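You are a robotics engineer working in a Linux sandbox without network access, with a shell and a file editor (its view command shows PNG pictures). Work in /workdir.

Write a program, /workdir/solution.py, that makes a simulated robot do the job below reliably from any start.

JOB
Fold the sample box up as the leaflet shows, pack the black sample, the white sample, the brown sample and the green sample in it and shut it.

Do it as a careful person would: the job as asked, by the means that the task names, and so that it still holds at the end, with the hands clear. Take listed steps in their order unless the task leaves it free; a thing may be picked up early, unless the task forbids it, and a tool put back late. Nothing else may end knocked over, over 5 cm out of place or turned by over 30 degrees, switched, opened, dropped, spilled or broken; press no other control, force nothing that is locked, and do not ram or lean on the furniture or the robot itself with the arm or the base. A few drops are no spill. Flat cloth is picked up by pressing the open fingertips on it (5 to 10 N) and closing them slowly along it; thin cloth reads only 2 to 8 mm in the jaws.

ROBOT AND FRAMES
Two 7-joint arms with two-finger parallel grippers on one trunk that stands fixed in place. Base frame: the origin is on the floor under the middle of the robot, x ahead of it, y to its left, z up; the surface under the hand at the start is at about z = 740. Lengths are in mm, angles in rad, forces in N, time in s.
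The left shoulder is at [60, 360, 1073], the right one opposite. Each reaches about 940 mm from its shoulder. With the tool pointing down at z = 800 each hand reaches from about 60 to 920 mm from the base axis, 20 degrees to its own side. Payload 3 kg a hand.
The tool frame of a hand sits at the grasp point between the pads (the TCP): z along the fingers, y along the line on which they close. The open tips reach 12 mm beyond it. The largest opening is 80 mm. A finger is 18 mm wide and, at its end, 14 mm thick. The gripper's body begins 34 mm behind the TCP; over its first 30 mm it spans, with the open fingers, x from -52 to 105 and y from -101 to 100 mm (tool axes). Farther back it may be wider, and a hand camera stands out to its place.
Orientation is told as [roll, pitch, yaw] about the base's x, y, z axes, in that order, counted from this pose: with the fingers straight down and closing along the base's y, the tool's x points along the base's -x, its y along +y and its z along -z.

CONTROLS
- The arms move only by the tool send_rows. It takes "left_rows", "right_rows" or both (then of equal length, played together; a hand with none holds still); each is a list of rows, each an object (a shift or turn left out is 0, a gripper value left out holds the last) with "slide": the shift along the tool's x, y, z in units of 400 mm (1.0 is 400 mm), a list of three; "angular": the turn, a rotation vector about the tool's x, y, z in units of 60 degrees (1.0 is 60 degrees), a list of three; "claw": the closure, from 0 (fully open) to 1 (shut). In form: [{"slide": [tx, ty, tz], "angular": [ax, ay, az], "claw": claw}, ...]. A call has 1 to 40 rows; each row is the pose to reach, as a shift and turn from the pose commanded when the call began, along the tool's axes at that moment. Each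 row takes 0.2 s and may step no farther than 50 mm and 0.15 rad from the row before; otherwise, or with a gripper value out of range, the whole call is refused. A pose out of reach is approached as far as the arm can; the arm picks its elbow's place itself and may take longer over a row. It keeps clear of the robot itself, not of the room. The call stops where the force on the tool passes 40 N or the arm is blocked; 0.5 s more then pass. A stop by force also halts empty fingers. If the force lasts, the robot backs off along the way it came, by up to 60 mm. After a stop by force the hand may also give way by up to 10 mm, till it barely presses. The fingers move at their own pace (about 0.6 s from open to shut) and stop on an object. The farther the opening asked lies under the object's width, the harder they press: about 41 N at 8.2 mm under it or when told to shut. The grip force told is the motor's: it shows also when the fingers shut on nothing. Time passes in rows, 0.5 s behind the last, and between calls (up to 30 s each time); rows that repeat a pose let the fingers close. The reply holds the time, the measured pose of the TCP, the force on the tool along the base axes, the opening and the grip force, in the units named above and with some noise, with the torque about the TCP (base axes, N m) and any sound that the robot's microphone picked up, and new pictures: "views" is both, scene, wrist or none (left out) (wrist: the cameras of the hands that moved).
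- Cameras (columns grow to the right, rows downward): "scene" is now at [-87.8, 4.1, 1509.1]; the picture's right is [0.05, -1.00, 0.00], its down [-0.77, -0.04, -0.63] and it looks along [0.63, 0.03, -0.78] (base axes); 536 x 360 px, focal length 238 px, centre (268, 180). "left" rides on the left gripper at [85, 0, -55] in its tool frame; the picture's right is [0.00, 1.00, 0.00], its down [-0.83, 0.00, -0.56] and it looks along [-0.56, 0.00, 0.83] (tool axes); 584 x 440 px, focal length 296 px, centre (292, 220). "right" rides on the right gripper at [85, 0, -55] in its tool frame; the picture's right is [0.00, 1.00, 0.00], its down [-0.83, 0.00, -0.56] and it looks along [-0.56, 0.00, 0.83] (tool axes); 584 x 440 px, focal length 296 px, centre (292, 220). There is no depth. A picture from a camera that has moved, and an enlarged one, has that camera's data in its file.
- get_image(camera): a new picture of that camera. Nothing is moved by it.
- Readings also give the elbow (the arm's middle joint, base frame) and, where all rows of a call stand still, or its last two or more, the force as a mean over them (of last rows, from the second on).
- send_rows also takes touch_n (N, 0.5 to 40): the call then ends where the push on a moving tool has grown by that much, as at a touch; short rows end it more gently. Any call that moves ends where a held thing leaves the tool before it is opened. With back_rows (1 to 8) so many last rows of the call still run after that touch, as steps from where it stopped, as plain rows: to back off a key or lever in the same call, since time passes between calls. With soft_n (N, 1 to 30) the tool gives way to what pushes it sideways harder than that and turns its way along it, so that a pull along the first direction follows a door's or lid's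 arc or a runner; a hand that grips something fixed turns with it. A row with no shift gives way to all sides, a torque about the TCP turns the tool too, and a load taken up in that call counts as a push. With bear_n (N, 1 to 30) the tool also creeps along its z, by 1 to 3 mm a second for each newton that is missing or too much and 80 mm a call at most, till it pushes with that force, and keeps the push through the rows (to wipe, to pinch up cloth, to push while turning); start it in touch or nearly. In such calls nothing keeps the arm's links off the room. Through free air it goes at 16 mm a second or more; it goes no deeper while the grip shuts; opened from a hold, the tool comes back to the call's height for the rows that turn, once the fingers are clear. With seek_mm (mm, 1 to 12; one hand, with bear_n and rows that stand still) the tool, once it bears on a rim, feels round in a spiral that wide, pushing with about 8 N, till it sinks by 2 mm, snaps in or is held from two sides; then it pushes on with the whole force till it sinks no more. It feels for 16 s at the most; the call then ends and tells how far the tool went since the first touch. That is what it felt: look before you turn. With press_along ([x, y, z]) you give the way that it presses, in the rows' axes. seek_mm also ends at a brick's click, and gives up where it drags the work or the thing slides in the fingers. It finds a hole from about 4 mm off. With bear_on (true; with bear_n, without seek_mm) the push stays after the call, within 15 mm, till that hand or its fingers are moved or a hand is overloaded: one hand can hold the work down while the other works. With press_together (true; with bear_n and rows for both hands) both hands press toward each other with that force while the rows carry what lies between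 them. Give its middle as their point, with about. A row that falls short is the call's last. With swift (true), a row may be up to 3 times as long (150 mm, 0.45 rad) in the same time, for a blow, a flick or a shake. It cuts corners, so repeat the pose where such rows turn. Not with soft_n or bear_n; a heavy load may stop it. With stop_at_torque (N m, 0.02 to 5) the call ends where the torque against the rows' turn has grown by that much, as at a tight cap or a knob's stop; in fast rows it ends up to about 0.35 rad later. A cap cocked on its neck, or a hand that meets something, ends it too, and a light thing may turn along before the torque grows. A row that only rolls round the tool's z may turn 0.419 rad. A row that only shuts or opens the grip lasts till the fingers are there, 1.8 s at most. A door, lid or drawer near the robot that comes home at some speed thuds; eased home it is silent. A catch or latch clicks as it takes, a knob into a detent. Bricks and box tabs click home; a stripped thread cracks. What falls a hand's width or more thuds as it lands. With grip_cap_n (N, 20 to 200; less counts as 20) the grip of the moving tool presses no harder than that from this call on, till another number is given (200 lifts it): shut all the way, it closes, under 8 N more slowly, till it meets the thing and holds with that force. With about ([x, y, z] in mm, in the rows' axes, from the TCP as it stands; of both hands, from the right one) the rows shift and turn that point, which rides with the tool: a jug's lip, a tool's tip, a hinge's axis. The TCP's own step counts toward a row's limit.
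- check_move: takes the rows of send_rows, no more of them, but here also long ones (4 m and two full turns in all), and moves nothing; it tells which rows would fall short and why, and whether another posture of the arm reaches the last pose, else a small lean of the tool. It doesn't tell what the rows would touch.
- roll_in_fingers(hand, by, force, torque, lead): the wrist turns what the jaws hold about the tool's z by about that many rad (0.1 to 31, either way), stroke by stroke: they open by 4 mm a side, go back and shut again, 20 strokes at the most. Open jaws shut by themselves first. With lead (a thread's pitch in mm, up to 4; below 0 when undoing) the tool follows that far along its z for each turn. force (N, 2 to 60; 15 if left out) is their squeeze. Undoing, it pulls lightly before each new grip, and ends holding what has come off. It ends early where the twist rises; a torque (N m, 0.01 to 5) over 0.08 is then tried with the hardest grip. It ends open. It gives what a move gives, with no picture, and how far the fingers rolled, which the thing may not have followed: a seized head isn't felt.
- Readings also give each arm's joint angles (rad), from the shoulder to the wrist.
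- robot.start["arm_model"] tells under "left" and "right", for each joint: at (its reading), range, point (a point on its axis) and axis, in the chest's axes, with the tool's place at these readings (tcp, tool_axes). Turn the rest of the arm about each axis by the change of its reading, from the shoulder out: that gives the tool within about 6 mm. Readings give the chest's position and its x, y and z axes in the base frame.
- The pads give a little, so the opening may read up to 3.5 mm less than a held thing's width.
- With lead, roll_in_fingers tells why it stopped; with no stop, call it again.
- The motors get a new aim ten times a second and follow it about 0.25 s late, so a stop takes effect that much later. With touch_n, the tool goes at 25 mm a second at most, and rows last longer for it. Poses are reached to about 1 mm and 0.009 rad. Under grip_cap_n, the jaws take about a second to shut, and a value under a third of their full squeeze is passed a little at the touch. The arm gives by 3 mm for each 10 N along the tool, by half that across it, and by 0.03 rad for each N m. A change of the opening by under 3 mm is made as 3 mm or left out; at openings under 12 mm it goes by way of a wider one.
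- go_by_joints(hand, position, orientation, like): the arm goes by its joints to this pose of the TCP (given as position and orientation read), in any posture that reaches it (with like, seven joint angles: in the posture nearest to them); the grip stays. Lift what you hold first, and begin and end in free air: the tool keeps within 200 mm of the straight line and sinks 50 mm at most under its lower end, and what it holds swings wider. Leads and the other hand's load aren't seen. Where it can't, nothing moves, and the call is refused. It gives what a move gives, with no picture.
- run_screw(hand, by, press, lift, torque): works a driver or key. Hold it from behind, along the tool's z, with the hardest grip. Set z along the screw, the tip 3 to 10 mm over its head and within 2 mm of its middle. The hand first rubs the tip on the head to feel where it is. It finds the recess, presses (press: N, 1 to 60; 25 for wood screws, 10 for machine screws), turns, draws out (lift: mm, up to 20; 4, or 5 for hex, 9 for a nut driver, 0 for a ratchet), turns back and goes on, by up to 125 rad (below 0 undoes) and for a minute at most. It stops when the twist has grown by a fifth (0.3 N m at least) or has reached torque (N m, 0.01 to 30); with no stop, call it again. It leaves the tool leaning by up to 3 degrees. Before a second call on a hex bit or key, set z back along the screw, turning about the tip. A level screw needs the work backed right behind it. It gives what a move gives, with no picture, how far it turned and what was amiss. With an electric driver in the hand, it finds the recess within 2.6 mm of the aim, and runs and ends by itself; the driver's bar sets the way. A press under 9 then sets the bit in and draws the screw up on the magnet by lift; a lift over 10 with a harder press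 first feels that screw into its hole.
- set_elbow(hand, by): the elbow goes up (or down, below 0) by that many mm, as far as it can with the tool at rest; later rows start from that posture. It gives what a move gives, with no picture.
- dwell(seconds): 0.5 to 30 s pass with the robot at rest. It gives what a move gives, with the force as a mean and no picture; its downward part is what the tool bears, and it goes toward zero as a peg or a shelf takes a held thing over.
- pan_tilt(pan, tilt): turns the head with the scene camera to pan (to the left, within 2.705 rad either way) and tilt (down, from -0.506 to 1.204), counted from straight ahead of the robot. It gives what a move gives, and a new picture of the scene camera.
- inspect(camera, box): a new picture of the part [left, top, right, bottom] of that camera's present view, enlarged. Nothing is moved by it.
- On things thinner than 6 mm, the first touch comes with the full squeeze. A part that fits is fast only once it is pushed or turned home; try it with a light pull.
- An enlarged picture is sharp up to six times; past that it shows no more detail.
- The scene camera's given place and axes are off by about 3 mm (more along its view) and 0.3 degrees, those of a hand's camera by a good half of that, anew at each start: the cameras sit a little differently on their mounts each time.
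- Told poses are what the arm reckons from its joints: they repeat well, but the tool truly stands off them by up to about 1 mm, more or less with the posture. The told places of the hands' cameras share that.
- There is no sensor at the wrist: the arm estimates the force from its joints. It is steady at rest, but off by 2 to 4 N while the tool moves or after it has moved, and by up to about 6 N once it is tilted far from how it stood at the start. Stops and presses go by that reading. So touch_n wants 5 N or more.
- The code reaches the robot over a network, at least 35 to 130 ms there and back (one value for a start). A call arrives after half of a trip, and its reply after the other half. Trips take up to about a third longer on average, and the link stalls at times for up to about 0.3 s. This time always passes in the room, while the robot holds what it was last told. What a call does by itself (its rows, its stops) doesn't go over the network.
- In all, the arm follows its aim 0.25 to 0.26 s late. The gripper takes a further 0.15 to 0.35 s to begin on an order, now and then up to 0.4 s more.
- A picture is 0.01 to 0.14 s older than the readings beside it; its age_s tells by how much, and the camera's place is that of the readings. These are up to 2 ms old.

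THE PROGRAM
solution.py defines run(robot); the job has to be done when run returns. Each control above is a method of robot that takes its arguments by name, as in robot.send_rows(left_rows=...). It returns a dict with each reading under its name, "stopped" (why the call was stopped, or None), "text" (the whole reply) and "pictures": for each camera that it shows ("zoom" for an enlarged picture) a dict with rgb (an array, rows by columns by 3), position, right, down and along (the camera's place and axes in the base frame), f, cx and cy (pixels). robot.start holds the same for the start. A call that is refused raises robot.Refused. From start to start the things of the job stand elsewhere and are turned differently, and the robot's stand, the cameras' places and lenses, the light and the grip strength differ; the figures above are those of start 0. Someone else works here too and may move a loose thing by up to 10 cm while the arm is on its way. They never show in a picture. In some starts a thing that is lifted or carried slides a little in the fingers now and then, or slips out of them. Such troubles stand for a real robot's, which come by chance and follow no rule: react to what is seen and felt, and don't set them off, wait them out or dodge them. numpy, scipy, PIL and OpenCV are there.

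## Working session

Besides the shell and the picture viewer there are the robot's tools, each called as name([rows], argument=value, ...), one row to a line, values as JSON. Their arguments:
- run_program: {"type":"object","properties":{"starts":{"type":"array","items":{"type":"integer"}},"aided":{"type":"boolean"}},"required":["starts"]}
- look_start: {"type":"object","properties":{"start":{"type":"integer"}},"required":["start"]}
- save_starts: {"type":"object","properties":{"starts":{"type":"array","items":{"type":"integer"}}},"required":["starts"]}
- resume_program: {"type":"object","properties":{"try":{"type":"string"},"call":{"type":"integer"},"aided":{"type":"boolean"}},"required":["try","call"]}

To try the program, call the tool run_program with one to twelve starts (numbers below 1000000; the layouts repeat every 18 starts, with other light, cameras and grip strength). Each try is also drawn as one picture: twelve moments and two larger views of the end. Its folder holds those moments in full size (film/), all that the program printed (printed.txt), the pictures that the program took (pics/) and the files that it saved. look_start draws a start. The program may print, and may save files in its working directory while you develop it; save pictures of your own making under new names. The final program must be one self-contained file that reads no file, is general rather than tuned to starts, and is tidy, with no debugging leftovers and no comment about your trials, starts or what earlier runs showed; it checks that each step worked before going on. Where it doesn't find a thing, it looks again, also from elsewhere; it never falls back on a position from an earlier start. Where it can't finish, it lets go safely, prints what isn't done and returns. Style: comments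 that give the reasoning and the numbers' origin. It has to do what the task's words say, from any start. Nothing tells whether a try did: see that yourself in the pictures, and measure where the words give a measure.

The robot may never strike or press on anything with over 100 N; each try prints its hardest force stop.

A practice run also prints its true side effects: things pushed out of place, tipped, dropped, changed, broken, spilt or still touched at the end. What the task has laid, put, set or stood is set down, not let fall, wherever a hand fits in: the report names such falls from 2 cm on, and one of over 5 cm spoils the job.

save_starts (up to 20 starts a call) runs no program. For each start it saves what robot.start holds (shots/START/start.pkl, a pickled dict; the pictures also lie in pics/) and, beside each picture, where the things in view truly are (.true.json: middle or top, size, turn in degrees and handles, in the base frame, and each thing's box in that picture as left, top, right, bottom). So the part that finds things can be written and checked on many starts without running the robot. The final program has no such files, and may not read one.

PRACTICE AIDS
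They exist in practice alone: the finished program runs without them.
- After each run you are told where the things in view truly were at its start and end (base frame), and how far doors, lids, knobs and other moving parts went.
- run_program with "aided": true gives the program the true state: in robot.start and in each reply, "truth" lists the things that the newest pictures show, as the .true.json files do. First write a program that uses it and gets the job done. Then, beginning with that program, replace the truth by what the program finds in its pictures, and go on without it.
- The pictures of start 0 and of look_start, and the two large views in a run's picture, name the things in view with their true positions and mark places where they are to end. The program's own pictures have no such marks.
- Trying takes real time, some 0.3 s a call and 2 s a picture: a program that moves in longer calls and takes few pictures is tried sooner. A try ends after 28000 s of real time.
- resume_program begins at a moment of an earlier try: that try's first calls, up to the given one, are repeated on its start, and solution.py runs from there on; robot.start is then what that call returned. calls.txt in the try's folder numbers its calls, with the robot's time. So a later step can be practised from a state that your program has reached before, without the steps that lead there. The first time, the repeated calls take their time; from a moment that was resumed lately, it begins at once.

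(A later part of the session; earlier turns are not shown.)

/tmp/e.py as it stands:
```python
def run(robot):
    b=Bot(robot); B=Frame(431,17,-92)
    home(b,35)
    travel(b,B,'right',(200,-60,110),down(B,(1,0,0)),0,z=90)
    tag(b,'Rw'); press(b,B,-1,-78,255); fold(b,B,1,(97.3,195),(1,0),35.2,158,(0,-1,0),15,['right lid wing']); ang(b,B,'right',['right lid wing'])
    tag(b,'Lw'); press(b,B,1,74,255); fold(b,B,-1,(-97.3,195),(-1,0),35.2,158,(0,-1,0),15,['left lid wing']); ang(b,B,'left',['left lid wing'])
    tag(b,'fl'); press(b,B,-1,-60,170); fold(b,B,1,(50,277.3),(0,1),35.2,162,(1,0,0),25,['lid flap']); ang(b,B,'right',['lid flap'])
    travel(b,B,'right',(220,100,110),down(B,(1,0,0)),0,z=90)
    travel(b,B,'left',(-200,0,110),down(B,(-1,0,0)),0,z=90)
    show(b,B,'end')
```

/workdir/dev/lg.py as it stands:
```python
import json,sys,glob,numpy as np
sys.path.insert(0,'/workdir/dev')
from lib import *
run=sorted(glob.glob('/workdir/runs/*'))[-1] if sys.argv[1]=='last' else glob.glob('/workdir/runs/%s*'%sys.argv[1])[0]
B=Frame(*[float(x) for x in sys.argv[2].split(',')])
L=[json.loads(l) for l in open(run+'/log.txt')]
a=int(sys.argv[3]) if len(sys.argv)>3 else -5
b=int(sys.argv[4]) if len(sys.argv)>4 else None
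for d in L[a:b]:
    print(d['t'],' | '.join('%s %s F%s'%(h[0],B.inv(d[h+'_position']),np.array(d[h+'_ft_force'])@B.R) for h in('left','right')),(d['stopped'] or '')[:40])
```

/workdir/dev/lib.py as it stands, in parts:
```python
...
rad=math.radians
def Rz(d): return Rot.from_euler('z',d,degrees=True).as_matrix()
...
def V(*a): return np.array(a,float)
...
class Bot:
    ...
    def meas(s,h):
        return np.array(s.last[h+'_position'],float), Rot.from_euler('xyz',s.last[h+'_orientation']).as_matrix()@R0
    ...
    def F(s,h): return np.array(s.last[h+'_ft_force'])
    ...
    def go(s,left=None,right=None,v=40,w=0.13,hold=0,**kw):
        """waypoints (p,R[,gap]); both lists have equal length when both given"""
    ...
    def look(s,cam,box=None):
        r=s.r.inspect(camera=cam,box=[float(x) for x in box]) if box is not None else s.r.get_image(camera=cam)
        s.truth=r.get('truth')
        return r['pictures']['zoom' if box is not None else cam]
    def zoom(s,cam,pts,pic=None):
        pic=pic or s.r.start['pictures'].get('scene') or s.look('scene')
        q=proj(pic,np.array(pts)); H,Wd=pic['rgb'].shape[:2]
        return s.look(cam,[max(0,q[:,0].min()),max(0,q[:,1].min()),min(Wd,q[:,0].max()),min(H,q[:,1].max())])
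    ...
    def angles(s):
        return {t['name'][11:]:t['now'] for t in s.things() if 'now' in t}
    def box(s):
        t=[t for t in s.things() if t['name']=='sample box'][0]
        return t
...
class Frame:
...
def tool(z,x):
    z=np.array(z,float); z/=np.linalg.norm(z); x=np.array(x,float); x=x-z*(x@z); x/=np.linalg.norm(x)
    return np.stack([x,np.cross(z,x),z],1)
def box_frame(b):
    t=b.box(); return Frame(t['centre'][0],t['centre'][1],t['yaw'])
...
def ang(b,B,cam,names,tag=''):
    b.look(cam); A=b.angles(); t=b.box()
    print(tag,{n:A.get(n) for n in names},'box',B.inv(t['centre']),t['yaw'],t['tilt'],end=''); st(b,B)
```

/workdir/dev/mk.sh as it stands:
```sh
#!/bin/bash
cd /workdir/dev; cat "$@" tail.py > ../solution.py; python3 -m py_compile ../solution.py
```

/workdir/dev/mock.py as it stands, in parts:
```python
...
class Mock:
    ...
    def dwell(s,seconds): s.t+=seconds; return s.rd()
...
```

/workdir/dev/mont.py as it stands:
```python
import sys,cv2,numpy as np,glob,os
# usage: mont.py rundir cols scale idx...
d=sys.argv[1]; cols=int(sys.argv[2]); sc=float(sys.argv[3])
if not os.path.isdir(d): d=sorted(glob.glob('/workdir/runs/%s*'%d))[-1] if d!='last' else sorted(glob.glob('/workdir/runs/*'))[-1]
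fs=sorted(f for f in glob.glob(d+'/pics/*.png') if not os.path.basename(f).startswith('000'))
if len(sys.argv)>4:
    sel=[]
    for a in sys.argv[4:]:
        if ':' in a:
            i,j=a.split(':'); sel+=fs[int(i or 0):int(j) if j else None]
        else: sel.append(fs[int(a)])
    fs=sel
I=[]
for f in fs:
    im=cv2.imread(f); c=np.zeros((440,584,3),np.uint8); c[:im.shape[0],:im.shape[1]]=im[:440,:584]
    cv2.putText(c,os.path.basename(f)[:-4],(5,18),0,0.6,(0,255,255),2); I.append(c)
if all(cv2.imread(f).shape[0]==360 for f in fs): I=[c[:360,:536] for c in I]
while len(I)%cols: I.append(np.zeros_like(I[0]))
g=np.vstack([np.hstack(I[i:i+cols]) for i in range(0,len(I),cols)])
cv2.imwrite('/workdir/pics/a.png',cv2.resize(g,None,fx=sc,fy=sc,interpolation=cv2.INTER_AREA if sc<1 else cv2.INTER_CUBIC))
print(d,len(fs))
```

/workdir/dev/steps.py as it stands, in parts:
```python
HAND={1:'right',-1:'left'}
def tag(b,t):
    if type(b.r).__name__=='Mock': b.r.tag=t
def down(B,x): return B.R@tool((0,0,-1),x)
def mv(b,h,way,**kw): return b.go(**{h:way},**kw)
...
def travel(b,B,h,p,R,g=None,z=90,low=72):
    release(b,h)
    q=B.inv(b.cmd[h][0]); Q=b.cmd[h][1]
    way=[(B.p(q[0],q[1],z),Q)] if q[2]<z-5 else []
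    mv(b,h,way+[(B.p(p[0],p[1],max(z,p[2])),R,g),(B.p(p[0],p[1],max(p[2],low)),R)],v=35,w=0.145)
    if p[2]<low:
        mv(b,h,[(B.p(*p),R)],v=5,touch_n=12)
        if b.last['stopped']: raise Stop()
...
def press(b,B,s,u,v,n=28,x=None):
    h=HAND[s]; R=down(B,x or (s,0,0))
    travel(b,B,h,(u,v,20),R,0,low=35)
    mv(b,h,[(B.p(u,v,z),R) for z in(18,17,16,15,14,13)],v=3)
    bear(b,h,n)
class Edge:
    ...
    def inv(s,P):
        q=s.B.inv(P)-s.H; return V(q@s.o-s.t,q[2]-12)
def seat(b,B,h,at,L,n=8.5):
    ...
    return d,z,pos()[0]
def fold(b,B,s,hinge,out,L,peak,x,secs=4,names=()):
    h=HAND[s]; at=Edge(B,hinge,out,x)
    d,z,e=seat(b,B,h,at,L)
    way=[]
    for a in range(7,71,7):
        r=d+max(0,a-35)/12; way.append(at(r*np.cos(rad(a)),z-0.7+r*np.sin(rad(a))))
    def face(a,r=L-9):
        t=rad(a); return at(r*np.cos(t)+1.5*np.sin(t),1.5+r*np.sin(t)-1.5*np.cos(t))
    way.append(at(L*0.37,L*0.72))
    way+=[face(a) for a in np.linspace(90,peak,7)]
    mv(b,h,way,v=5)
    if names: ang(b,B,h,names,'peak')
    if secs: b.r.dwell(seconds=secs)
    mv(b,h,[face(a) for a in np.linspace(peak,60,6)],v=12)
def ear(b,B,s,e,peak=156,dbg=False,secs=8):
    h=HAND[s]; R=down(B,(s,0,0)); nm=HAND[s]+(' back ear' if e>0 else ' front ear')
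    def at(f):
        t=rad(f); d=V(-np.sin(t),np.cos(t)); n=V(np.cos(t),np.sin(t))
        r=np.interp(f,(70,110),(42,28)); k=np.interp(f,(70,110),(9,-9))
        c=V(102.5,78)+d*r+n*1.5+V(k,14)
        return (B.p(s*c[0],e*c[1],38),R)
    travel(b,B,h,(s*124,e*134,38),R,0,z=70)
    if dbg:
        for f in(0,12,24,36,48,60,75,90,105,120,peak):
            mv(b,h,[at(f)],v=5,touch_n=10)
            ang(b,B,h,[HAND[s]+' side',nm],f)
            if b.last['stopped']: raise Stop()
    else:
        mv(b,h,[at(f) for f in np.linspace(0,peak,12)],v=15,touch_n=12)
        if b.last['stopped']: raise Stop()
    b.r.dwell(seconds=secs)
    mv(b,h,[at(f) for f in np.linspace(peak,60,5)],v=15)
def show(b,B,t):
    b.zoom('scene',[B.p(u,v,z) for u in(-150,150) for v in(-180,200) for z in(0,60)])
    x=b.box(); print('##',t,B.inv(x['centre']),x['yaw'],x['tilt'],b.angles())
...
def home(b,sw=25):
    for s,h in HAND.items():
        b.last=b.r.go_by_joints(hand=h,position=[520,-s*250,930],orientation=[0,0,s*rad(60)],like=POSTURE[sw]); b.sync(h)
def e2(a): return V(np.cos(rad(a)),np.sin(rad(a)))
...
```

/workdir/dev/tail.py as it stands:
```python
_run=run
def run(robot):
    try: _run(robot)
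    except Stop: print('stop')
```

resume_program(try="050_start16", call=330, aided=true)

```text
start 16: the program ran to its end; ended at 647 s after 18 calls; force stops 0; side effects: sample box lid is still touched; picture: runs/052_start16/film.png
truly, at the start (base frame, mm): sample box middle [426.0, 20.0, 741.0], turned -92.0 degrees; sample middle [435.0, -222.0, 762.0], turned -98.0 degrees; sample box inside top [428.0, 20.0, 743.0], turned -92.0 degrees; sample middle [512.0, -236.0, 762.0], turned -105.0 degrees; sample middle [589.0, -250.0, 762.0], turned -103.0 degrees; sample middle [665.0, -265.0, 762.0], turned -96.0 degrees; sample board middle [550.0, -243.0, 746.0], turned -101.0 degrees; sample box left lid wing middle [634.0, 127.0, 741.0], turned to 0.0 degrees (shut 90.0, open 0.0); sample box lid middle [627.0, 14.0, 741.0], turned to 0.0 degrees (shut 90.0, open 0.0); sample box lid flap middle [721.0, 11.0, 741.0], turned to 0.0 degrees (shut 90.0, open 0.0); sample box left back ear middle [532.0, 140.0, 741.0], turned to 0.0 degrees (shut 90.0, open 0.0); sample box right side middle [422.0, -103.0, 741.0], turned to 0.0 degrees (shut 90.0, open 0.0); sample box back wall middle [529.0, 17.0, 741.0], turned to -0.0 degrees (shut 90.0, open 0.0); sample box right front ear middle [317.0, -99.0, 741.0], turned to -0.0 degrees (shut 90.0, open 0.0); box leaflet middle [741.0, 409.0, 873.0], turned -82.0 degrees; sample box right back ear middle [525.0, -106.0, 741.0], turned to 0.0 degrees (shut 90.0, open 0.0)
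truly, at the end (base frame, mm): sample box middle [431.0, 22.0, 741.0], turned -94.0 degrees; sample middle [409.0, 64.0, 753.0], turned -94.0 degrees; sample middle [405.0, -17.0, 753.0], turned -94.0 degrees; sample middle [475.0, 59.0, 753.0], turned -93.0 degrees; sample box lid flap middle [365.0, 27.0, 812.0], turned to 92.6 degrees (shut 90.0, open 0.0); sample box left lid wing middle [441.0, 119.0, 792.0], turned to 91.2 degrees (shut 90.0, open 0.0); sample box left front ear middle [357.0, 102.0, 763.0], turned to 89.5 degrees (shut 90.0, open 0.0); sample box wall top middle [352.0, 27.0, 785.0], turned to 80.1 degrees (shut 90.0, open 0.0); sample box lid middle [442.0, 22.0, 807.0], turned to 77.8 degrees (shut 90.0, open 0.0); sample box left side middle [437.0, 124.0, 763.0], turned to 89.5 degrees (shut 90.0, open 0.0); sample box inner wall middle [356.0, 27.0, 765.0], turned to 98.8 degrees (shut 90.0, open 0.0); sample box front wall middle [349.0, 28.0, 763.0], turned to 89.4 degrees (shut 90.0, open 0.0); sample box left back ear middle [514.0, 94.0, 763.0], turned to 89.9 degrees (shut 90.0, open 0.0); sample box back wall middle [514.0, 17.0, 763.0], turned to 85.2 degrees (shut 90.0, open 0.0); sample box right lid wing middle [429.0, -75.0, 792.0], turned to 88.2 degrees (shut 90.0, open 0.0); sample box right side middle [424.0, -79.0, 763.0], turned to 89.6 degrees (shut 90.0, open 0.0)
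truly, parts that move: sample box left lid wing turns from 90 (shut) to 0 (open) degrees: 0 at the start, 0 to 91.2 on the way, 91.2 at the end; sample box lid turns from 90 (shut) to 0 (open) degrees: 0 at the start, 0 to 94.1 on the way, 77.8 at the end; sample box lid flap turns from 90 (shut) to 0 (open) degrees: 0 at the start, 0 to 100.1 on the way, 92.6 at the end; sample box left back ear turns from 90 (shut) to 0 (open) degrees: 0 at the start, 0 to 92.7 on the way, 89.9 at the end; sample box right side turns from 90 (shut) to 0 (open) degrees: 0 at the start, 0 to 89.6 on the way, 89.6 at the end; sample box back wall turns from 90 (shut) to 0 (open) degrees: -0 at the start, -0 to 90.7 on the way, 85.2 at the end; sample box right front ear turns from 90 (shut) to 0 (open) degrees: -0 at the start, -0 to -0 on the way, -0 at the end; sample box right back ear turns from 90 (shut) to 0 (open) degrees: 0 at the start, 0 to 94.7 on the way, 89.9 at the end
push [90.5, 72.2, 100.1, 91.2, 88.2, 91.3, None] [0.9 1.1 1. ] -94.0 0 [-1.4 -0.9  1.2] [-1.8  0.4 -0.7]
in [90.6, 81.3, 98.5, 91.2, 88.2, 91.2, None] [0.9 2.1 1. ] -94.0 0 [-0.2  0.9  4.5] [-1.6 -0.  -2.5]
   >> 640.5 right hand out of reach, approached as far as the arm can: row 7 (row 7: joint 4 at its end (1 is at the shoulder); short by 11.0 mm and 0.0 rad)
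92 [90.4, 86.7, 94.7, 91.2, 88.2, 90.8, 94.7] [0.9 2.1 1. ] -94.0 0 [0.8 0.5 0.8] [-0.2  1.5 -0.6]
    l [-64.7 -45.3  65.1] F[0.8 0.5 0.8] g0.0 | r [ 208.7 -129.4  117.3] F[-0.2  1.5 -0.6] g0.0
96 [90.5, 90.8, 94.7, 91.2, 88.2, 90.8, None] [0.9 2.1 1. ] -94.0 0 [ 1.  -2.   2.7] [-0.   1.6 -0.9]
    l [-64.9 -45.4  55.1] F[ 1.  -2.   2.7] g0.0 | r [ 208.8 -129.3  117.3] F[-0.   1.6 -0.9] g0.0
99 [89.9, 92.6, 93.9, 91.2, 88.2, 89.9, None] [0.9 2.1 1. ] -94.0 0 [-2.  -2.7 16.2] [-0.2  1.8 -0.2]
    l [-64.7 -45.   52.3] F[-2.  -2.7 16.2] g0.0 | r [ 208.8 -129.5  117.4] F[-0.2  1.8 -0.2] g0.0
101 [88.4, 94.1, 92.1, 91.2, 88.2, 89.4, None] [0.9 2.1 1. ] -94.0 0 [-4.  -5.6 32.1] [-0.1  1.6 -0.5]
    l [-64.7 -43.9  51.9] F[-4.  -5.6 32.1] g0.0 | r [ 208.8 -129.7  117.5] F[-0.1  1.6 -0.5] g0.0
up [85.2, 77.8, 92.6, 91.2, 88.2, 89.9, 89.9] [0.9 2.1 1. ] -94.0 0 [ 0.2 -1.  -1. ] [-0.6  1.1 -1.6]
```

```bash
cd /workdir/dev && python3 mont.py last 3 0.85 1 2 3 4 6 7; tail -4 ../runs/052*/calls.txt; python3 lg.py last 429,23,-94 -3
```

```text
/workdir/runs/052_start16 6
345 645.1 s send_rows
346 645.2 s inspect
347 647.0 s send_rows
348 647.0 s inspect
644.0 l [-64.7 -45.   52.3] F[-2.  -2.7 16.2] | r [ 208.8 -129.5  117.4] F[-0.2  1.8 -0.2] 
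645.1 l [-64.7 -43.9  51.9] F[-4.  -5.6 32.1] | r [ 208.8 -129.7  117.5] F[-0.1  1.6 -0.5] 
647.0 l [-64.6 -45.2 102.4] F[ 0.2 -1.  -1. ] | r [ 208.8 -129.2  117.3] F[-0.6  1.1 -1.6] 
```

View /workdir/pics/a.png

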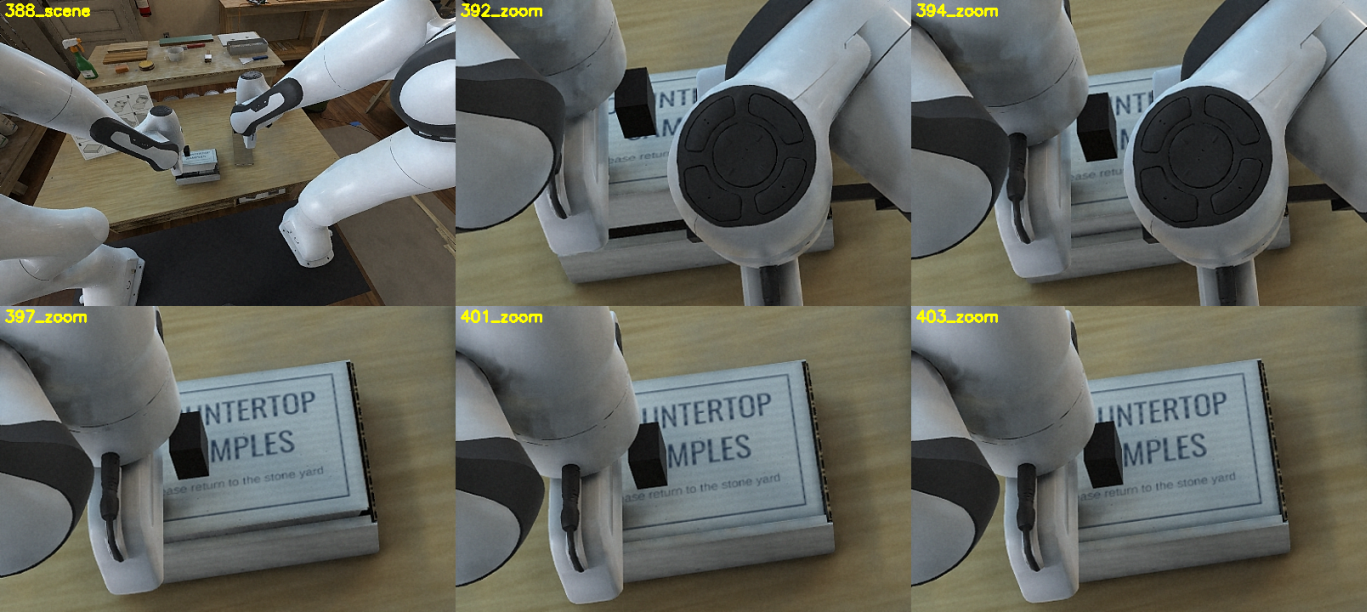

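```bash
cd /workdir/dev && cat >> steps.py <<'E'
def refit(b,cam='scene'):
    b.look(cam); return box_frame(b)
def pack(b,B,c,yaw,u,v,slide=0):
    h='right'; S=Frame(c[0],c[1],yaw); R=down(S,(1,0,0))
    travel(b,S,h,(0,0,26.5),R,62,z=100,low=50)
    mv(b,h,[(S.p(0,0,26.5),R,0)],hold=2)
    R=down(B,(1,0,0)); travel(b,B,h,(u,v+slide,23),R,z=100,low=45)
    mv(b,h,[(B.p(u,v,21),R),(B.p(u,v,15.5),R)],v=3,touch_n=6)
    p,R=b.cmd[h]; mv(b,h,[(p,R,49)],hold=2); mv(b,h,[(p+V(0,0,70),R)],v=20)
def lidpt(be,la,a,n):
    return V(81.5,1.5)+42.5*e2(be)+a*e2(be+la)+n*e2(be+la+90)
E
cat > e16.py <<'E'
def run(robot):
    b=Bot(robot); B=Frame(431,17,-92)
    p,R=b.cmd['right']; mv(b,'right',[(p+V(0,0,50),R)],v=10)
    travel(b,B,'right',(200,-60,110),down(B,(1,0,0)),0,z=90)
    tag(b,'Re'); press(b,B,-1,-70,-20); ear(b,B,1,1)
    tag(b,'Le'); press(b,B,1,70,-20); ear(b,B,-1,1)
    travel(b,B,'right',(200,100,110),down(B,(1,0,0)),0,z=90); B=refit(b)
    tag(b,'fl'); press(b,B,-1,-60,170); fold(b,B,1,(50,277.3),(0,1),35.2,167,(1,0,0),25); ang(b,B,'right',['lid flap']); B=refit(b)
    tag(b,'Rw'); press(b,B,-1,-74,240); fold(b,B,1,(97.3,185),(1,0),35.2,104,(0,-1,0),4); ang(b,B,'right',['right lid wing']); B=refit(b)
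    tag(b,'Lw'); press(b,B,1,72,240); fold(b,B,-1,(-97.3,185),(-1,0),35.2,104,(0,-1,0),4); ang(b,B,'left',['left lid wing'])
    travel(b,B,'left',(-200,0,110),down(B,(-1,0,0)),0,z=90)
    travel(b,B,'right',(220,100,110),down(B,(1,0,0)),0,z=90); B=refit(b)
    for c,y,uv in zip([(435,-222),(512,-236),(589,-250),(665,-265)],(-98,-105,-103,-96),[(-40,-19),(40,-19),(-40,42,4),(40,42,4)]):
        pack(b,B,c,y,*uv)
    travel(b,B,'right',(220,0,110),down(B,(1,0,0)),0,z=90)
    show(b,B,'end')
E
sed 's/^    p,R=b.cmd.*$/    home(b,35)/' e16.py > /tmp/e.py; ./mk.sh lib.py steps.py /tmp/e.py; python3 mock.py 16; ./mk.sh lib.py steps.py e16.py
```

```text
16 t=249 sw=30,22 :327 Re:62 Le:28 fl:26 Rw:32 Lw:34
```

resume_program(try="047_start16", call=186, aided=true)

```text
start 16: the program ran to its end; ended at 576 s after 118 calls; force stops 0; side effects: none; picture: runs/053_start16/film.png
truly, at the start (base frame, mm): sample box middle [426.0, 20.0, 741.0], turned -92.0 degrees; sample middle [435.0, -222.0, 762.0], turned -98.0 degrees; sample box inside top [428.0, 20.0, 743.0], turned -92.0 degrees; sample middle [512.0, -236.0, 762.0], turned -105.0 degrees; sample middle [589.0, -250.0, 762.0], turned -103.0 degrees; sample middle [665.0, -265.0, 762.0], turned -96.0 degrees; sample board middle [550.0, -243.0, 746.0], turned -101.0 degrees; sample box left lid wing middle [634.0, 127.0, 741.0], turned to 0.0 degrees (shut 90.0, open 0.0); sample box lid middle [627.0, 14.0, 741.0], turned to 0.0 degrees (shut 90.0, open 0.0); sample box lid flap middle [721.0, 11.0, 741.0], turned to 0.0 degrees (shut 90.0, open 0.0); sample box left back ear middle [532.0, 140.0, 741.0], turned to 0.0 degrees (shut 90.0, open 0.0); sample box right side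 middle [422.0, -103.0, 741.0], turned to 0.0 degrees (shut 90.0, open 0.0); sample box back wall middle [529.0, 17.0, 741.0], turned to -0.0 degrees (shut 90.0, open 0.0); sample box right front ear middle [317.0, -99.0, 741.0], turned to -0.0 degrees (shut 90.0, open 0.0); box leaflet middle [741.0, 409.0, 873.0], turned -82.0 degrees; sample box right back ear middle [525.0, -106.0, 741.0], turned to 0.0 degrees (shut 90.0, open 0.0)
truly, at the end (base frame, mm): sample box middle [434.0, 20.0, 741.0], turned -93.0 degrees; sample middle [418.0, 62.0, 753.0], turned -93.0 degrees; sample box inside top [436.0, 20.0, 743.0], turned -93.0 degrees; sample middle [409.0, -20.0, 753.0], turned -92.0 degrees; sample middle [479.0, 58.0, 753.0], turned -93.0 degrees; sample middle [474.0, -21.0, 753.0], turned -93.0 degrees; sample box left side middle [440.0, 122.0, 763.0], turned to 88.6 degrees (shut 90.0, open 0.0); sample box right side middle [428.0, -82.0, 763.0], turned to 88.8 degrees (shut 90.0, open 0.0); sample box left back ear middle [516.0, 93.0, 763.0], turned to 91.9 degrees (shut 90.0, open 0.0); sample board middle [550.0, -243.0, 746.0], turned -101.0 degrees; sample box right back ear middle [506.0, -62.0, 763.0], turned to 92.8 degrees (shut 90.0, open 0.0); sample box wall top middle [355.0, 24.0, 785.0], turned to 80.1 degrees (shut 90.0, open 0.0); sample box inner wall middle [359.0, 24.0, 765.0], turned to 98.8 degrees (shut 90.0, open 0.0); sample box front wall middle [352.0, 25.0, 763.0], turned to 89.4 degrees (shut 90.0, open 0.0); sample box left lid wing middle [644.0, 113.0, 755.0], turned to 57.2 degrees (shut 90.0, open 0.0); sample box back wall middle [537.0, 14.0, 742.0], turned to 0.0 degrees (shut 90.0, open 0.0)
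truly, parts that move: sample box left lid wing turns from 90 (shut) to 0 (open) degrees: 0 at the start, 0 to 100.9 on the way, 57.2 at the end; sample box lid turns from 90 (shut) to 0 (open) degrees: 0 at the start, 0 to 0.1 on the way, -0 at the end; sample box lid flap turns from 90 (shut) to 0 (open) degrees: 0 at the start, 0 to 22.1 on the way, 22 at the end; sample box left back ear turns from 90 (shut) to 0 (open) degrees: 0 at the start, 0 to 156.4 on the way, 91.9 at the end; sample box right side turns from 90 (shut) to 0 (open) degrees: 0 at the start, 0 to 88.9 on the way, 88.8 at the end; sample box back wall turns from 90 (shut) to 0 (open) degrees: -0 at the start, -0.1 to -0 on the way, 0 at the end; sample box right front ear turns from 90 (shut) to 0 (open) degrees: -0 at the start, -0 to 89.5 on the way, 89.5 at the end; sample box right back ear turns from 90 (shut) to 0 (open) degrees: 0 at the start, 0 to 92.9 on the way, 92.8 at the end
   seat 29.7 [32.7  1.9] 9.1
 {'lid flap': 22.0} box [-2.  -1.1  2. ] -93.0 0    l [-58.4 171.1  14.4] F[ -4.5 -10.3  28.2] g0.0 | r [ 49.1 304.5  36.3] F[-0.4  1.1  1. ] g0.0
   seat 30.6 [33.5  1.2] 8.1
 {'right lid wing': 64.7} box [-1.1  1.9  2. ] -94.0 0    l [-73.9 242.8  14.4] F[-6.2 -6.4 28.9] g0.0 | r [125.5 184.5  35.8] F[1.1 2.1 0. ] g0.0
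   seat 32.0 [36.2  1. ] 8.3
 {'left lid wing': 69.6} box [-0.1  1.   2. ] -93.0 0    l [-125.8  185.3   34.5] F[-1.5  0.9  1.1] g0.0 | r [ 71.2 241.6  15.8] F[ 5.  -5.2 27.6] g0.0
STOPPED stopped in row 3 (right hand): the force on the tool changed by as much as was asked; the commanded pose now lies on the row's line, as far along as the tool got
STOPPED stopped in row 3 (right hand): the force on the tool changed by as much as was asked; the commanded pose now lies on the row's line, as far along as the tool got
STOPPED stopped in row 4 (right hand): the force on the tool changed by as much as was asked; the commanded pose now lies on the row's line, as far along as the tool got
STOPPED stopped in row 4 (right hand): the force on the tool changed by as much as was asked; the commanded pose now lies on the row's line, as far along as the tool got
## end [0. 0. 1.] -93.0 0 {'left side': 88.6, 'right side': 88.8, 'left back ear': 91.9, 'right back ear': 92.8, 'wall top': 80.1, 'inner wall': 98.8, 'front wall': 89.4, 'left lid wing': 57.2, 'back wall': 0.0}
```

```bash
cd /workdir/dev && python3 lg.py 053 433,19,-93 24 48; echo; python3 lg.py 048 431,17,-92 38 54; tail -2 ../runs/053*/calls.txt
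```

```text
389.5 l [-60.2 168.9  14.4] F[-6.3 -8.6 27.6] | r [200.1 100.9 110.2] F[ 1.2  0.1 -1. ] 
392.2 l [-60.2 169.   14.4] F[-6.2 -8.6 27.5] | r [ 46.  305.3  34.8] F[-0.   0.4  1.2] 
393.5 l [-60.2 169.   14.4] F[-6.4 -9.3 28.5] | r [ 46.5 305.5  20.2] F[0.6 2.  0.2] 
395.2 l [-60.2 169.   14.5] F[-6.1 -8.1 27.4] | r [ 45.9 305.6  16.3] F[ 1.1 -1.   6.6] 
397.8 l [-60.2 169.   14.4] F[-6.3 -8.7 27.9] | r [ 46.1 333.2  13.5] F[-0.8  1.6 -0.2] 
398.6 l [-60.2 169.   14.4] F[-6.1 -8.3 27.5] | r [ 45.7 331.   14.1] F[-0.   2.3 -0.3] 
399.3 l [-60.2 169.   14.4] F[-6.3 -8.2 27.5] | r [ 46.2 327.5  14.5] F[-0.3  1.7 -0.5] 
400.5 l [-60.1 169.   14.4] F[-6.2 -8.7 28. ] | r [ 46.  325.3  15.1] F[ 0.3  6.9 -0.8] 
401.5 l [-60.1 169.   14.4] F[-6.1 -8.8 28. ] | r [ 46.1 325.2  15.2] F[1.  7.  0.9] 
402.5 l [-59.7 169.1  14.5] F[-5.8 -8.9 28. ] | r [ 46.7 324.7  15.1] F[1.1 7.9 0.9] 
403.5 l [-59.5 169.   14.5] F[-5.6 -9.5 28.2] | r [ 47.6 323.9  15.2] F[-0.3 10.8  0.4] 
409.4 l [-59.2 168.9  14.5] F[ -5.1 -11.1  28.2] | r [ 46.7 265.7  21.6] F[-0.2  1.5 -0.6] 
436.9 l [-59.3 169.1  14.4] F[ -4.4 -10.3  28.2] | r [ 45.8 304.4  36.3] F[-0.5  1.1  1. ] 
438.4 l [-60.7 168.4  24.6] F[-0.6 -0.9  0.4] | r [ 46.3 305.7  34.8] F[ 0.3  0.4 -0.9] 
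440.4 l [-74.1 239.1  35.3] F[1.1 0.2 1.9] | r [ 46.6 305.3  35.8] F[-0.5  1.7  0.3] 
441.6 l [-73.9 238.8  19.7] F[-0.2  0.3  1.3] | r [ 46.6 305.4  35.8] F[-0.4  1.1 -0.3] 
443.4 l [-74.  238.7  14.6] F[-1.1 -1.1  5.7] | r [ 46.7 305.3  35.8] F[-0.3  0.9 -0.5] 
445.4 l [-73.6 239.7  14.5] F[-5.4 -9.9 30. ] | r [ 46.6 304.8  36.3] F[-0.5  1.  -0.5] 
449.0 l [-73.5 239.8  14.5] F[-4.1 -8.8 28.5] | r [126.3 182.7  34.9] F[-0.3  1.2  0.2] 
450.2 l [-73.5 239.8  14.5] F[-4.7 -8.6 28.1] | r [126.  183.   19.6] F[1.2 0.5 1.6] 
451.9 l [-73.6 239.9  14.5] F[-4.5 -7.6 27.3] | r [126.1 182.6  16. ] F[ 2.1 -0.5  7. ] 
453.8 l [-73.5 239.9  14.5] F[-4.5 -8.1 27.6] | r [153.7 182.5  13.4] F[ 1.3 -0.5 -0.7] 
454.5 l [-73.5 239.9  14.5] F[-4.4 -8.  27.6] | r [151.1 182.4  14. ] F[-0.3  0.6 -0.3] 
455.3 l [-73.5 239.9  14.5] F[-4.3 -7.9 27.5] | r [147.9 183.   13.8] F[-0.1  2.2 -1.5] 

428.0 l [-59.8 171.6  14.4] F[-4.5 -8.  28. ] | r [ 49.9 306.8  19.6] F[0.2 0.6 0.5] 
429.8 l [-59.8 171.7  14.5] F[-4.1 -7.3 27.6] | r [ 50.1 307.7  16.2] F[ 1.5 -1.   6.3] 
431.6 l [-59.7 171.7  14.5] F[-4.3 -7.7 28. ] | r [ 50.1 334.4  13.6] F[ 0.4  1.2 -0.5] 
432.4 l [-59.7 171.7  14.4] F[-4.4 -8.2 28.5] | r [ 50.8 331.5  14.3] F[ 0.4  0.9 -0.2] 
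433.2 l [-59.7 171.7  14.4] F[-4.3 -7.8 28.1] | r [ 50.3 330.7  14.6] F[-2.4  6.4  0. ] 
434.4 l [-59.3 171.2  14.3] F[-4.2 -8.6 28.8] | r [ 52.2 328.7  14.8] F[ 1.4 11.3  0.1] 
435.4 l [-59.2 171.1  14.3] F[-3.9 -8.8 29. ] | r [ 52.9 328.   14.9] F[ 2.3 10.8 -0.1] 
436.4 l [-59.  171.   14.3] F[-3.8 -9.1 29.1] | r [ 53.5 327.7  15.6] F[ 3.5 12.4 -1.3] 
437.3 l [-58.9 170.9  14.3] F[-3.5 -9.3 29. ] | r [ 54.2 327.   15.9] F[ 3.5 12.2 -0.1] 
443.1 l [-58.7 170.9  14.2] F[-3.  -8.9 28.3] | r [ 49.8 267.9  26.8] F[ 1.2 -0.5  4.5] 
470.6 l [-58.6 171.3  14.3] F[-2.  -8.3 28.1] | r [ 50.2 306.2  36.3] F[0.1 1.2 1. ] 
473.5 l [-58.6 171.3  14.3] F[-2.3 -7.9 27.5] | r [219.9 100.7 108.8] F[-0.1  1.6 -0.5] 
475.6 l [-59.8 170.1  24.3] F[ 0.8 -1.   0.1] | r [220.1 100.6 108.8] F[ 0.8  1.1 -1.1] 
478.2 l [-201.3    0.7  110. ] F[ 0.5 -0.6  2.5] | r [219.8 101.1 108.4] F[-0.9  2.5 -0.9] 
303 576.3 s get_image
304 576.4 s inspect
```

```bash
cd /workdir/dev && grep -n -E " (389|39[0-9]|40[0-9])\.[0-9] s" ../runs/053*/calls.txt | head -20
```

```text
214:214 389.5 s send_rows
215:215 392.2 s send_rows
216:216 393.5 s send_rows
217:217 395.2 s send_rows
218:218 397.8 s send_rows
219:219 398.6 s send_rows
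220:220 399.3 s send_rows
221:221 400.5 s send_rows
222:222 401.5 s send_rows
223:223 402.5 s send_rows
224:224 403.5 s send_rows
225:225 409.4 s send_rows
```

```bash
cd /workdir/dev && cat > e17.py <<'E'
def run(robot):
    b=Bot(robot); B=Frame(433,19,-93); h='right'
    p,R=b.cmd[h]; q=B.inv(p); print(q)
    at=Edge(B,(q[0],277.3-2.5),(0,1),(1,0,0)); at.H[2]=1.3; print(at.inv(p))
    d,z=30.7,1.2
    for a in range(7,71,7):
        r=d+max(0,a-35)/12; mv(b,h,[at(r*np.cos(rad(a)),z-0.7+r*np.sin(rad(a)))],v=5)
        b.look(h); print(a,b.angles().get('lid flap'),b.angles().get('lid'),at.inv(b.meas(h)[0]),b.F(h)@B.R)
E
./mk.sh lib.py steps.py e17.py
```

```text
(no output)
```

resume_program(try="053_start16", call=224, aided=true)

```text
start 16: the program ran to its end; ended at 413 s after 20 calls; force stops 0; side effects: sample box lid is still touched; picture: runs/054_start16/film.png
truly, at the start (base frame, mm): sample box middle [426.0, 20.0, 741.0], turned -92.0 degrees; sample middle [435.0, -222.0, 762.0], turned -98.0 degrees; sample box inside top [428.0, 20.0, 743.0], turned -92.0 degrees; sample middle [512.0, -236.0, 762.0], turned -105.0 degrees; sample middle [589.0, -250.0, 762.0], turned -103.0 degrees; sample middle [665.0, -265.0, 762.0], turned -96.0 degrees; sample board middle [550.0, -243.0, 746.0], turned -101.0 degrees; sample box left lid wing middle [634.0, 127.0, 741.0], turned to 0.0 degrees (shut 90.0, open 0.0); sample box lid middle [627.0, 14.0, 741.0], turned to 0.0 degrees (shut 90.0, open 0.0); sample box lid flap middle [721.0, 11.0, 741.0], turned to 0.0 degrees (shut 90.0, open 0.0); sample box left back ear middle [532.0, 140.0, 741.0], turned to 0.0 degrees (shut 90.0, open 0.0); sample box right side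 middle [422.0, -103.0, 741.0], turned to 0.0 degrees (shut 90.0, open 0.0); sample box back wall middle [529.0, 17.0, 741.0], turned to -0.0 degrees (shut 90.0, open 0.0); sample box right front ear middle [317.0, -99.0, 741.0], turned to -0.0 degrees (shut 90.0, open 0.0); box leaflet middle [741.0, 409.0, 873.0], turned -82.0 degrees; sample box right back ear middle [525.0, -106.0, 741.0], turned to 0.0 degrees (shut 90.0, open 0.0)
truly, at the end (base frame, mm): sample box middle [430.0, 20.0, 742.0], turned -94.0 degrees; sample middle [435.0, -222.0, 762.0], turned -98.0 degrees; sample box inside top [432.0, 20.0, 743.0], turned -94.0 degrees; sample middle [512.0, -236.0, 762.0], turned -105.0 degrees; sample middle [589.0, -250.0, 762.0], turned -103.0 degrees; sample middle [665.0, -265.0, 762.0], turned -96.0 degrees; sample box lid flap middle [723.0, 1.0, 750.0], turned to 28.7 degrees (shut 90.0, open 0.0); sample box left lid wing middle [641.0, 120.0, 742.0], turned to 0.2 degrees (shut 90.0, open 0.0); sample box lid middle [631.0, 7.0, 741.0], turned to 0.1 degrees (shut 90.0, open 0.0); sample box back wall middle [533.0, 13.0, 741.0], turned to -0.1 degrees (shut 90.0, open 0.0); sample box left back ear middle [513.0, 92.0, 763.0], turned to 91.9 degrees (shut 90.0, open 0.0); sample box right lid wing middle [627.0, -106.0, 742.0], turned to 0.0 degrees (shut 90.0, open 0.0); sample box right back ear middle [502.0, -63.0, 763.0], turned to 92.9 degrees (shut 90.0, open 0.0); sample box left side middle [437.0, 122.0, 763.0], turned to 88.7 degrees (shut 90.0, open 0.0); sample box right side middle [424.0, -82.0, 763.0], turned to 88.9 degrees (shut 90.0, open 0.0); sample box inner wall middle [356.0, 24.0, 765.0], turned to 98.9 degrees (shut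 90.0, open 0.0)
truly, parts that move: sample box left lid wing turns from 90 (shut) to 0 (open) degrees: 0 at the start, 0 to 0.2 on the way, 0.2 at the end; sample box lid turns from 90 (shut) to 0 (open) degrees: 0 at the start, 0 to 0.1 on the way, 0.1 at the end; sample box lid flap turns from 90 (shut) to 0 (open) degrees: 0 at the start, 0 to 60.8 on the way, 28.7 at the end; sample box left back ear turns from 90 (shut) to 0 (open) degrees: 0 at the start, 0 to 156.4 on the way, 91.9 at the end; sample box right side turns from 90 (shut) to 0 (open) degrees: 0 at the start, 0 to 88.9 on the way, 88.9 at the end; sample box back wall turns from 90 (shut) to 0 (open) degrees: -0 at the start, -0.1 to -0 on the way, -0.1 at the end; sample box right front ear turns from 90 (shut) to 0 (open) degrees: -0 at the start, -0 to 89.5 on the way, 89.5 at the end; sample box right back ear turns from 90 (shut) to 0 (open) degrees: 0 at the start, 0 to 92.9 on the way, 92.9 at the end
[ 47.5 323.7  15.1]
[34.9  1.8]
7 6.9 0.1 [32.5  4.6] [ 4.2 14.3 -2.3]
14 12.4 0.1 [32.1  7.7] [ 4.2 13.8 -2.1]
21 19.2 0.1 [30.9 11.6] [ 2.5 14.9 -3. ]
28 25.6 0.1 [29.6 15.4] [ 3.7 13.2 -1.5]
35 33.8 0.1 [27.2 19.6] [ 4.8  9.9 -0.7]
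42 40.3 0.1 [25.1 23.2] [5.2 9.7 0.7]
49 47.4 0.1 [22.2 26. ] [ 6.6 10.   3.6]
56 54.4 0.1 [19.  29.6] [4.5 8.1 2.8]
63 60.8 0.1 [15.4 31.5] [3.8 8.3 2.9]
70 28.7 0.1 [ 8.5 31. ] [1.6 1.8 0. ]
```

```bash
cd /workdir/dev && python3 - <<'E'
s=open('steps.py').read()
old=s[s.index("def fold(b,B"):s.index("def ear(b,B")]
new='''def fold(b,B,s,hinge,out,L,peak,x,secs=4,names=(),z0=None):
    h=HAND[s]; at=Edge(B,hinge,out,x)
    if z0 is None:
        d,z,e=seat(b,B,h,at,L)
        arc=lambda a,r:at(r*np.cos(rad(a)),z-0.7+r*np.sin(rad(a)))
        mv(b,h,[arc(a,d) for a in range(6,43,6)],v=5)
        mv(b,h,[arc(a,r) for a,r in((32,d+1),(22,e+0.5),(14,e+3))]+[at(e+6,8),at(e+6,3)],v=8)
        at.H=at.H+at.o*(e-L+0.5)
    else:
        at.H[2]=z0; travel(b,B,h,B.inv(at(L+7,3)[0]),at.R,0,low=35)
    if names: ang(b,B,h,names,'rest')
    way=[at((L-np.interp(a,(16,50),(2.5,0)))*np.cos(rad(a)),max(3,L*np.sin(rad(a))-7)) for a in range(16,73,7)]
    def face(a,r=L-9):
        t=rad(a); return at(r*np.cos(t)+1.5*np.sin(t),1.5+r*np.sin(t)-1.5*np.cos(t))
    way+=[face(a) for a in np.linspace(90,peak,7)]
    mv(b,h,way,v=5)
    if names: ang(b,B,h,names,'peak')
    if secs: b.r.dwell(seconds=secs)
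    mv(b,h,[face(a) for a in np.linspace(peak,60,6)]+[at(L,L-9)],v=12)
'''
s=s.replace(old,new)
s+='''def wingtip(B,s,be,la,u,a=118,d=19,tau=None):
    th=be+la; tau=np.interp(th,(0,90),(8,25)) if tau is None else tau
    R=Rz(s*12)@tool((-s*np.sin(rad(tau)),0,-np.cos(rad(tau))),(s,0,0))
    return (B.p(V(s*u,*lidpt(be,la,a,d))-R@V(-9,-s*14,12)),B.R@R,0)
'''
open('steps.py','w').write(s)
E
cat > e18.py <<'E'
def run(robot):
    b=Bot(robot); B=Frame(434,20,-93)
    if type(robot).__name__=='Mock': home(b,35)
    PIC=b.look('scene')
    N=['back wall','lid','lid flap','left lid wing','right lid wing','left back ear','right back ear']
    def A(t):
        b.zoom('scene',[B.p(u,v,z) for u in(-150,150) for v in(-120,300) for z in(0,150)],PIC)
        a=b.angles(); x=b.box(); print(t,[a.get(n) for n in N],B.inv(x['centre']),x['yaw'],x['tilt'],b.F('left')@B.R,b.F('right')@B.R)
    tag(b,'fl'); press(b,B,-1,-60,170); fold(b,B,1,(50,277.3),(0,1),35.2,167,(1,0,0),25,['lid flap'],z0=1.3); ang(b,B,'right',['lid flap']); B=refit(b)
    for s,h in HAND.items():
        p,R,g=wingtip(B,s,0,0,126); travel(b,B,h,B.inv(p),R,0,low=40)
    tag(b,'carry')
    def both(L,**k): b.go(left=[wingtip(B,-1,*x) for x in L],right=[wingtip(B,1,*x) for x in L],**k)
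    both([(0,0,94)],v=4); A('in')
    both([(t,t/5,94) for t in np.linspace(4,40,10)],v=10); A(40)
    both([(t,t/5,94) for t in np.linspace(45,85,9)],v=10); A(85)
    both([(87,t,94) for t in np.linspace(20,48,6)],v=10); A(48)
    both([(87,t,94) for t in np.linspace(53,70,4)],v=8,touch_n=10); A(70)
    if b.last['stopped']: return
    both([(87,t,94) for t in np.linspace(74,82,3)],v=8,touch_n=10); A(82)
E
./mk.sh lib.py steps.py e18.py; python3 mock.py "434,20,-93" "520,60,-90"
```

```text
434,20,-93 t=76 sw=49,43 fl:27 carry:120
520,60,-90 t=77 sw=53,52 fl:27 carry:120
```

resume_program(try="053_start16", call=304, aided=true)

```text
start 16: the program ran to its end; ended at 650 s after 31 calls; force stops 0; side effects: sample box right dust is still touched; sample box left dust is still touched; sample box right side is still touched; sample box left side is still touched; picture: runs/055_start16/film.png
truly, at the start (base frame, mm): sample box middle [426.0, 20.0, 741.0], turned -92.0 degrees; sample middle [435.0, -222.0, 762.0], turned -98.0 degrees; sample box inside top [428.0, 20.0, 743.0], turned -92.0 degrees; sample middle [512.0, -236.0, 762.0], turned -105.0 degrees; sample middle [589.0, -250.0, 762.0], turned -103.0 degrees; sample middle [665.0, -265.0, 762.0], turned -96.0 degrees; sample board middle [550.0, -243.0, 746.0], turned -101.0 degrees; sample box left lid wing middle [634.0, 127.0, 741.0], turned to 0.0 degrees (shut 90.0, open 0.0); sample box lid middle [627.0, 14.0, 741.0], turned to 0.0 degrees (shut 90.0, open 0.0); sample box lid flap middle [721.0, 11.0, 741.0], turned to 0.0 degrees (shut 90.0, open 0.0); sample box left back ear middle [532.0, 140.0, 741.0], turned to 0.0 degrees (shut 90.0, open 0.0); sample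 box right side middle [422.0, -103.0, 741.0], turned to 0.0 degrees (shut 90.0, open 0.0); sample box back wall middle [529.0, 17.0, 741.0], turned to -0.0 degrees (shut 90.0, open 0.0); sample box right front ear middle [317.0, -99.0, 741.0], turned to -0.0 degrees (shut 90.0, open 0.0); box leaflet middle [741.0, 409.0, 873.0], turned -82.0 degrees; sample box right back ear middle [525.0, -106.0, 741.0], turned to 0.0 degrees (shut 90.0, open 0.0)
truly, at the end (base frame, mm): sample box middle [433.0, 20.0, 741.0], turned -93.0 degrees; sample box right lid wing middle [428.0, -75.0, 787.0], turned to 95.4 degrees (shut 90.0, open 0.0); sample box left lid wing middle [438.0, 115.0, 787.0], turned to 97.9 degrees (shut 90.0, open 0.0); sample box right side middle [428.0, -82.0, 763.0], turned to 88.8 degrees (shut 90.0, open 0.0); sample box left side middle [438.0, 122.0, 763.0], turned to 88.6 degrees (shut 90.0, open 0.0); sample box lid flap middle [363.0, 24.0, 803.0], turned to 95.0 degrees (shut 90.0, open 0.0); sample box wall top middle [355.0, 24.0, 785.0], turned to 80.1 degrees (shut 90.0, open 0.0); sample box inner wall middle [358.0, 24.0, 765.0], turned to 98.8 degrees (shut 90.0, open 0.0); sample box front wall middle [351.0, 24.0, 763.0], turned to 89.4 degrees (shut 90.0, open 0.0); sample box lid middle [440.0, 20.0, 802.0], turned to 75.8 degrees (shut 90.0, open 0.0); sample box left back ear middle [514.0, 94.0, 763.0], turned to 91.9 degrees (shut 90.0, open 0.0); sample box back wall middle [514.0, 16.0, 763.0], turned to 90.7 degrees (shut 90.0, open 0.0); sample board middle [550.0, -243.0, 746.0], turned -101.0 degrees; box leaflet middle [743.0, 409.0, 873.0], turned -81.0 degrees
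truly, parts that move: sample box left lid wing turns from 90 (shut) to 0 (open) degrees: 0 at the start, 0 to 100.9 on the way, 97.9 at the end; sample box lid turns from 90 (shut) to 0 (open) degrees: 0 at the start, 0 to 75.8 on the way, 75.8 at the end; sample box lid flap turns from 90 (shut) to 0 (open) degrees: 0 at the start, 0 to 158.3 on the way, 95 at the end; sample box left back ear turns from 90 (shut) to 0 (open) degrees: 0 at the start, 0 to 91.9 on the way, 91.9 at the end; sample box right side turns from 90 (shut) to 0 (open) degrees: 0 at the start, 0 to 88.9 on the way, 88.8 at the end; sample box back wall turns from 90 (shut) to 0 (open) degrees: -0 at the start, -0.1 to 90.7 on the way, 90.7 at the end; sample box right front ear turns from 90 (shut) to 0 (open) degrees: -0 at the start, -0 to -0 on the way, -0 at the end; sample box right back ear turns from 90 (shut) to 0 (open) degrees: 0 at the start, 0 to 92.9 on the way, 92.8 at the end
rest {'lid flap': 22.0} box [0. 0. 2.] -93.0 0    l [-59.9 169.6  14.5] F[ -4.9 -10.8  28. ] g0.0 | r [ 49.8 333.1  17.6] F[-1.4  2.8 -0.2] g0.0
peak {'lid flap': 157.3} box [0. 0. 2.] -93.0 0    l [-59.8 169.7  14.5] F[ -4.4 -10.   27.1] g0.0 | r [ 49.2 266.   26.2] F[2.2 0.  5. ] g0.0
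 {'lid flap': 95.0} box [0. 0. 2.] -93.0 0    l [-59.7 170.   14.5] F[-4.2 -9.6 27.3] g0.0 | r [ 49.5 325.6  40.2] F[-0.6  0.1  0.8] g0.0
in [0.0, -0.0, 95.0, 91.7, 91.6, 91.9, 92.8] [0. 0. 1.] -93.0 0 [-5.7 -0.5  2.8] [ 6.  -0.2  2.7]
40 [36.6, 11.4, 95.0, 94.5, 91.6, 91.9, 92.8] [ 0.1 -1.   1. ] -93.0 0 [-4.7  0.5 -1. ] [ 3.2  1.7 -2.3]
85 [88.0, 11.3, 95.0, 97.4, 95.8, 91.9, 92.8] [ 0.1 -1.   1. ] -93.0 0 [-3.4  0.9  2.3] [4.3 2.2 3.3]
48 [None, 41.7, 95.0, 97.5, 96.0, 91.9, 92.8] [ 0.1 -1.   1. ] -93.0 0 [-3.9 -1.5  2.4] [2.8 1.4 0.5]
70 [None, 64.0, 95.0, 97.2, 95.1, None, 92.8] [ 0.1 -1.   1. ] -93.0 0 [-4.5 -3.8  1.9] [3.7 0.8 0.2]
82 [None, 75.8, 95.0, 97.9, 95.4, None, 92.8] [ 0.1 -1.   1. ] -93.0 0 [-4.7 -0.5  4.1] [5.1 1.9 6. ]
```

```bash
cd /workdir/dev && tail -2 ../runs/055*/calls.txt && cat > e19.py <<'E'
def run(robot):
    b=Bot(robot); B=Frame(433,20,-93)
    PIC=b.look('scene')
    N=['back wall','lid','lid flap','left lid wing','right lid wing','left back ear','right back ear']
    def A(t):
        b.zoom('scene',[B.p(u,v,z) for u in(-150,150) for v in(-120,120) for z in(0,100)],PIC)
        a=b.angles(); x=b.box(); print(t,[a.get(n) for n in N],B.inv(x['centre']),x['yaw'],x['tilt'],b.F('left')@B.R,b.F('right')@B.R)
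    def both(L,**k): b.go(left=[wingtip(B,-1,*x) for x in L],right=[wingtip(B,1,*x) for x in L],**k)
    both([(87,78,96),(87,76,110),(87,60,125)],v=6); A('free')
    b.r.dwell(seconds=5); A('5 s')
    def tip(be,la,back=0,up=0,u=-55):
        P=lidpt(be,la,135,-1.5)
        return (B.p(u,P[0]+14+back,P[1]+12+up),down(B,(-1,0,0)),0)
    mv(b,'left',[(B.p(-140,0,170),b.cmd['left'][1]),tip(90,50)]); mv(b,'left',[tip(90,60),tip(90,72)],v=5); A('top')
    Rr=B.R@tool((0,np.sin(rad(25)),-np.cos(rad(25))),(1,0,0))
    def fp(v,z): return (B.p(65,v,z)-12*Rr[:,2]-14*(B.R@V(0,np.cos(rad(25)),np.sin(rad(25)))),Rr,0)
    mv(b,'right',[(B.p(150,-110,100),Rr,0),fp(-100,64)]); mv(b,'right',[fp(-69,64)],v=5,touch_n=8); A('push')
    mv(b,'left',[tip(90,81)],v=5,touch_n=10); A('in')
    mv(b,'right',[fp(-100,80),(B.p(220,-90,120),Rr)])
    mv(b,'left',[tip(90,90,-1),tip(90,92,-1)],v=5,touch_n=12); A('shut')
    b.r.dwell(seconds=10)
    p,R=b.cmd['left']; mv(b,'left',[(p+V(0,0,70),R)],v=10); A('up')
    mv(b,'left',[(B.p(-200,-30,160),R)]); A('away')
    b.r.dwell(seconds=20); A('20 s')
E
./mk.sh lib.py steps.py e19.py
```

```text
334 649.6 s send_rows
335 649.7 s inspect
```

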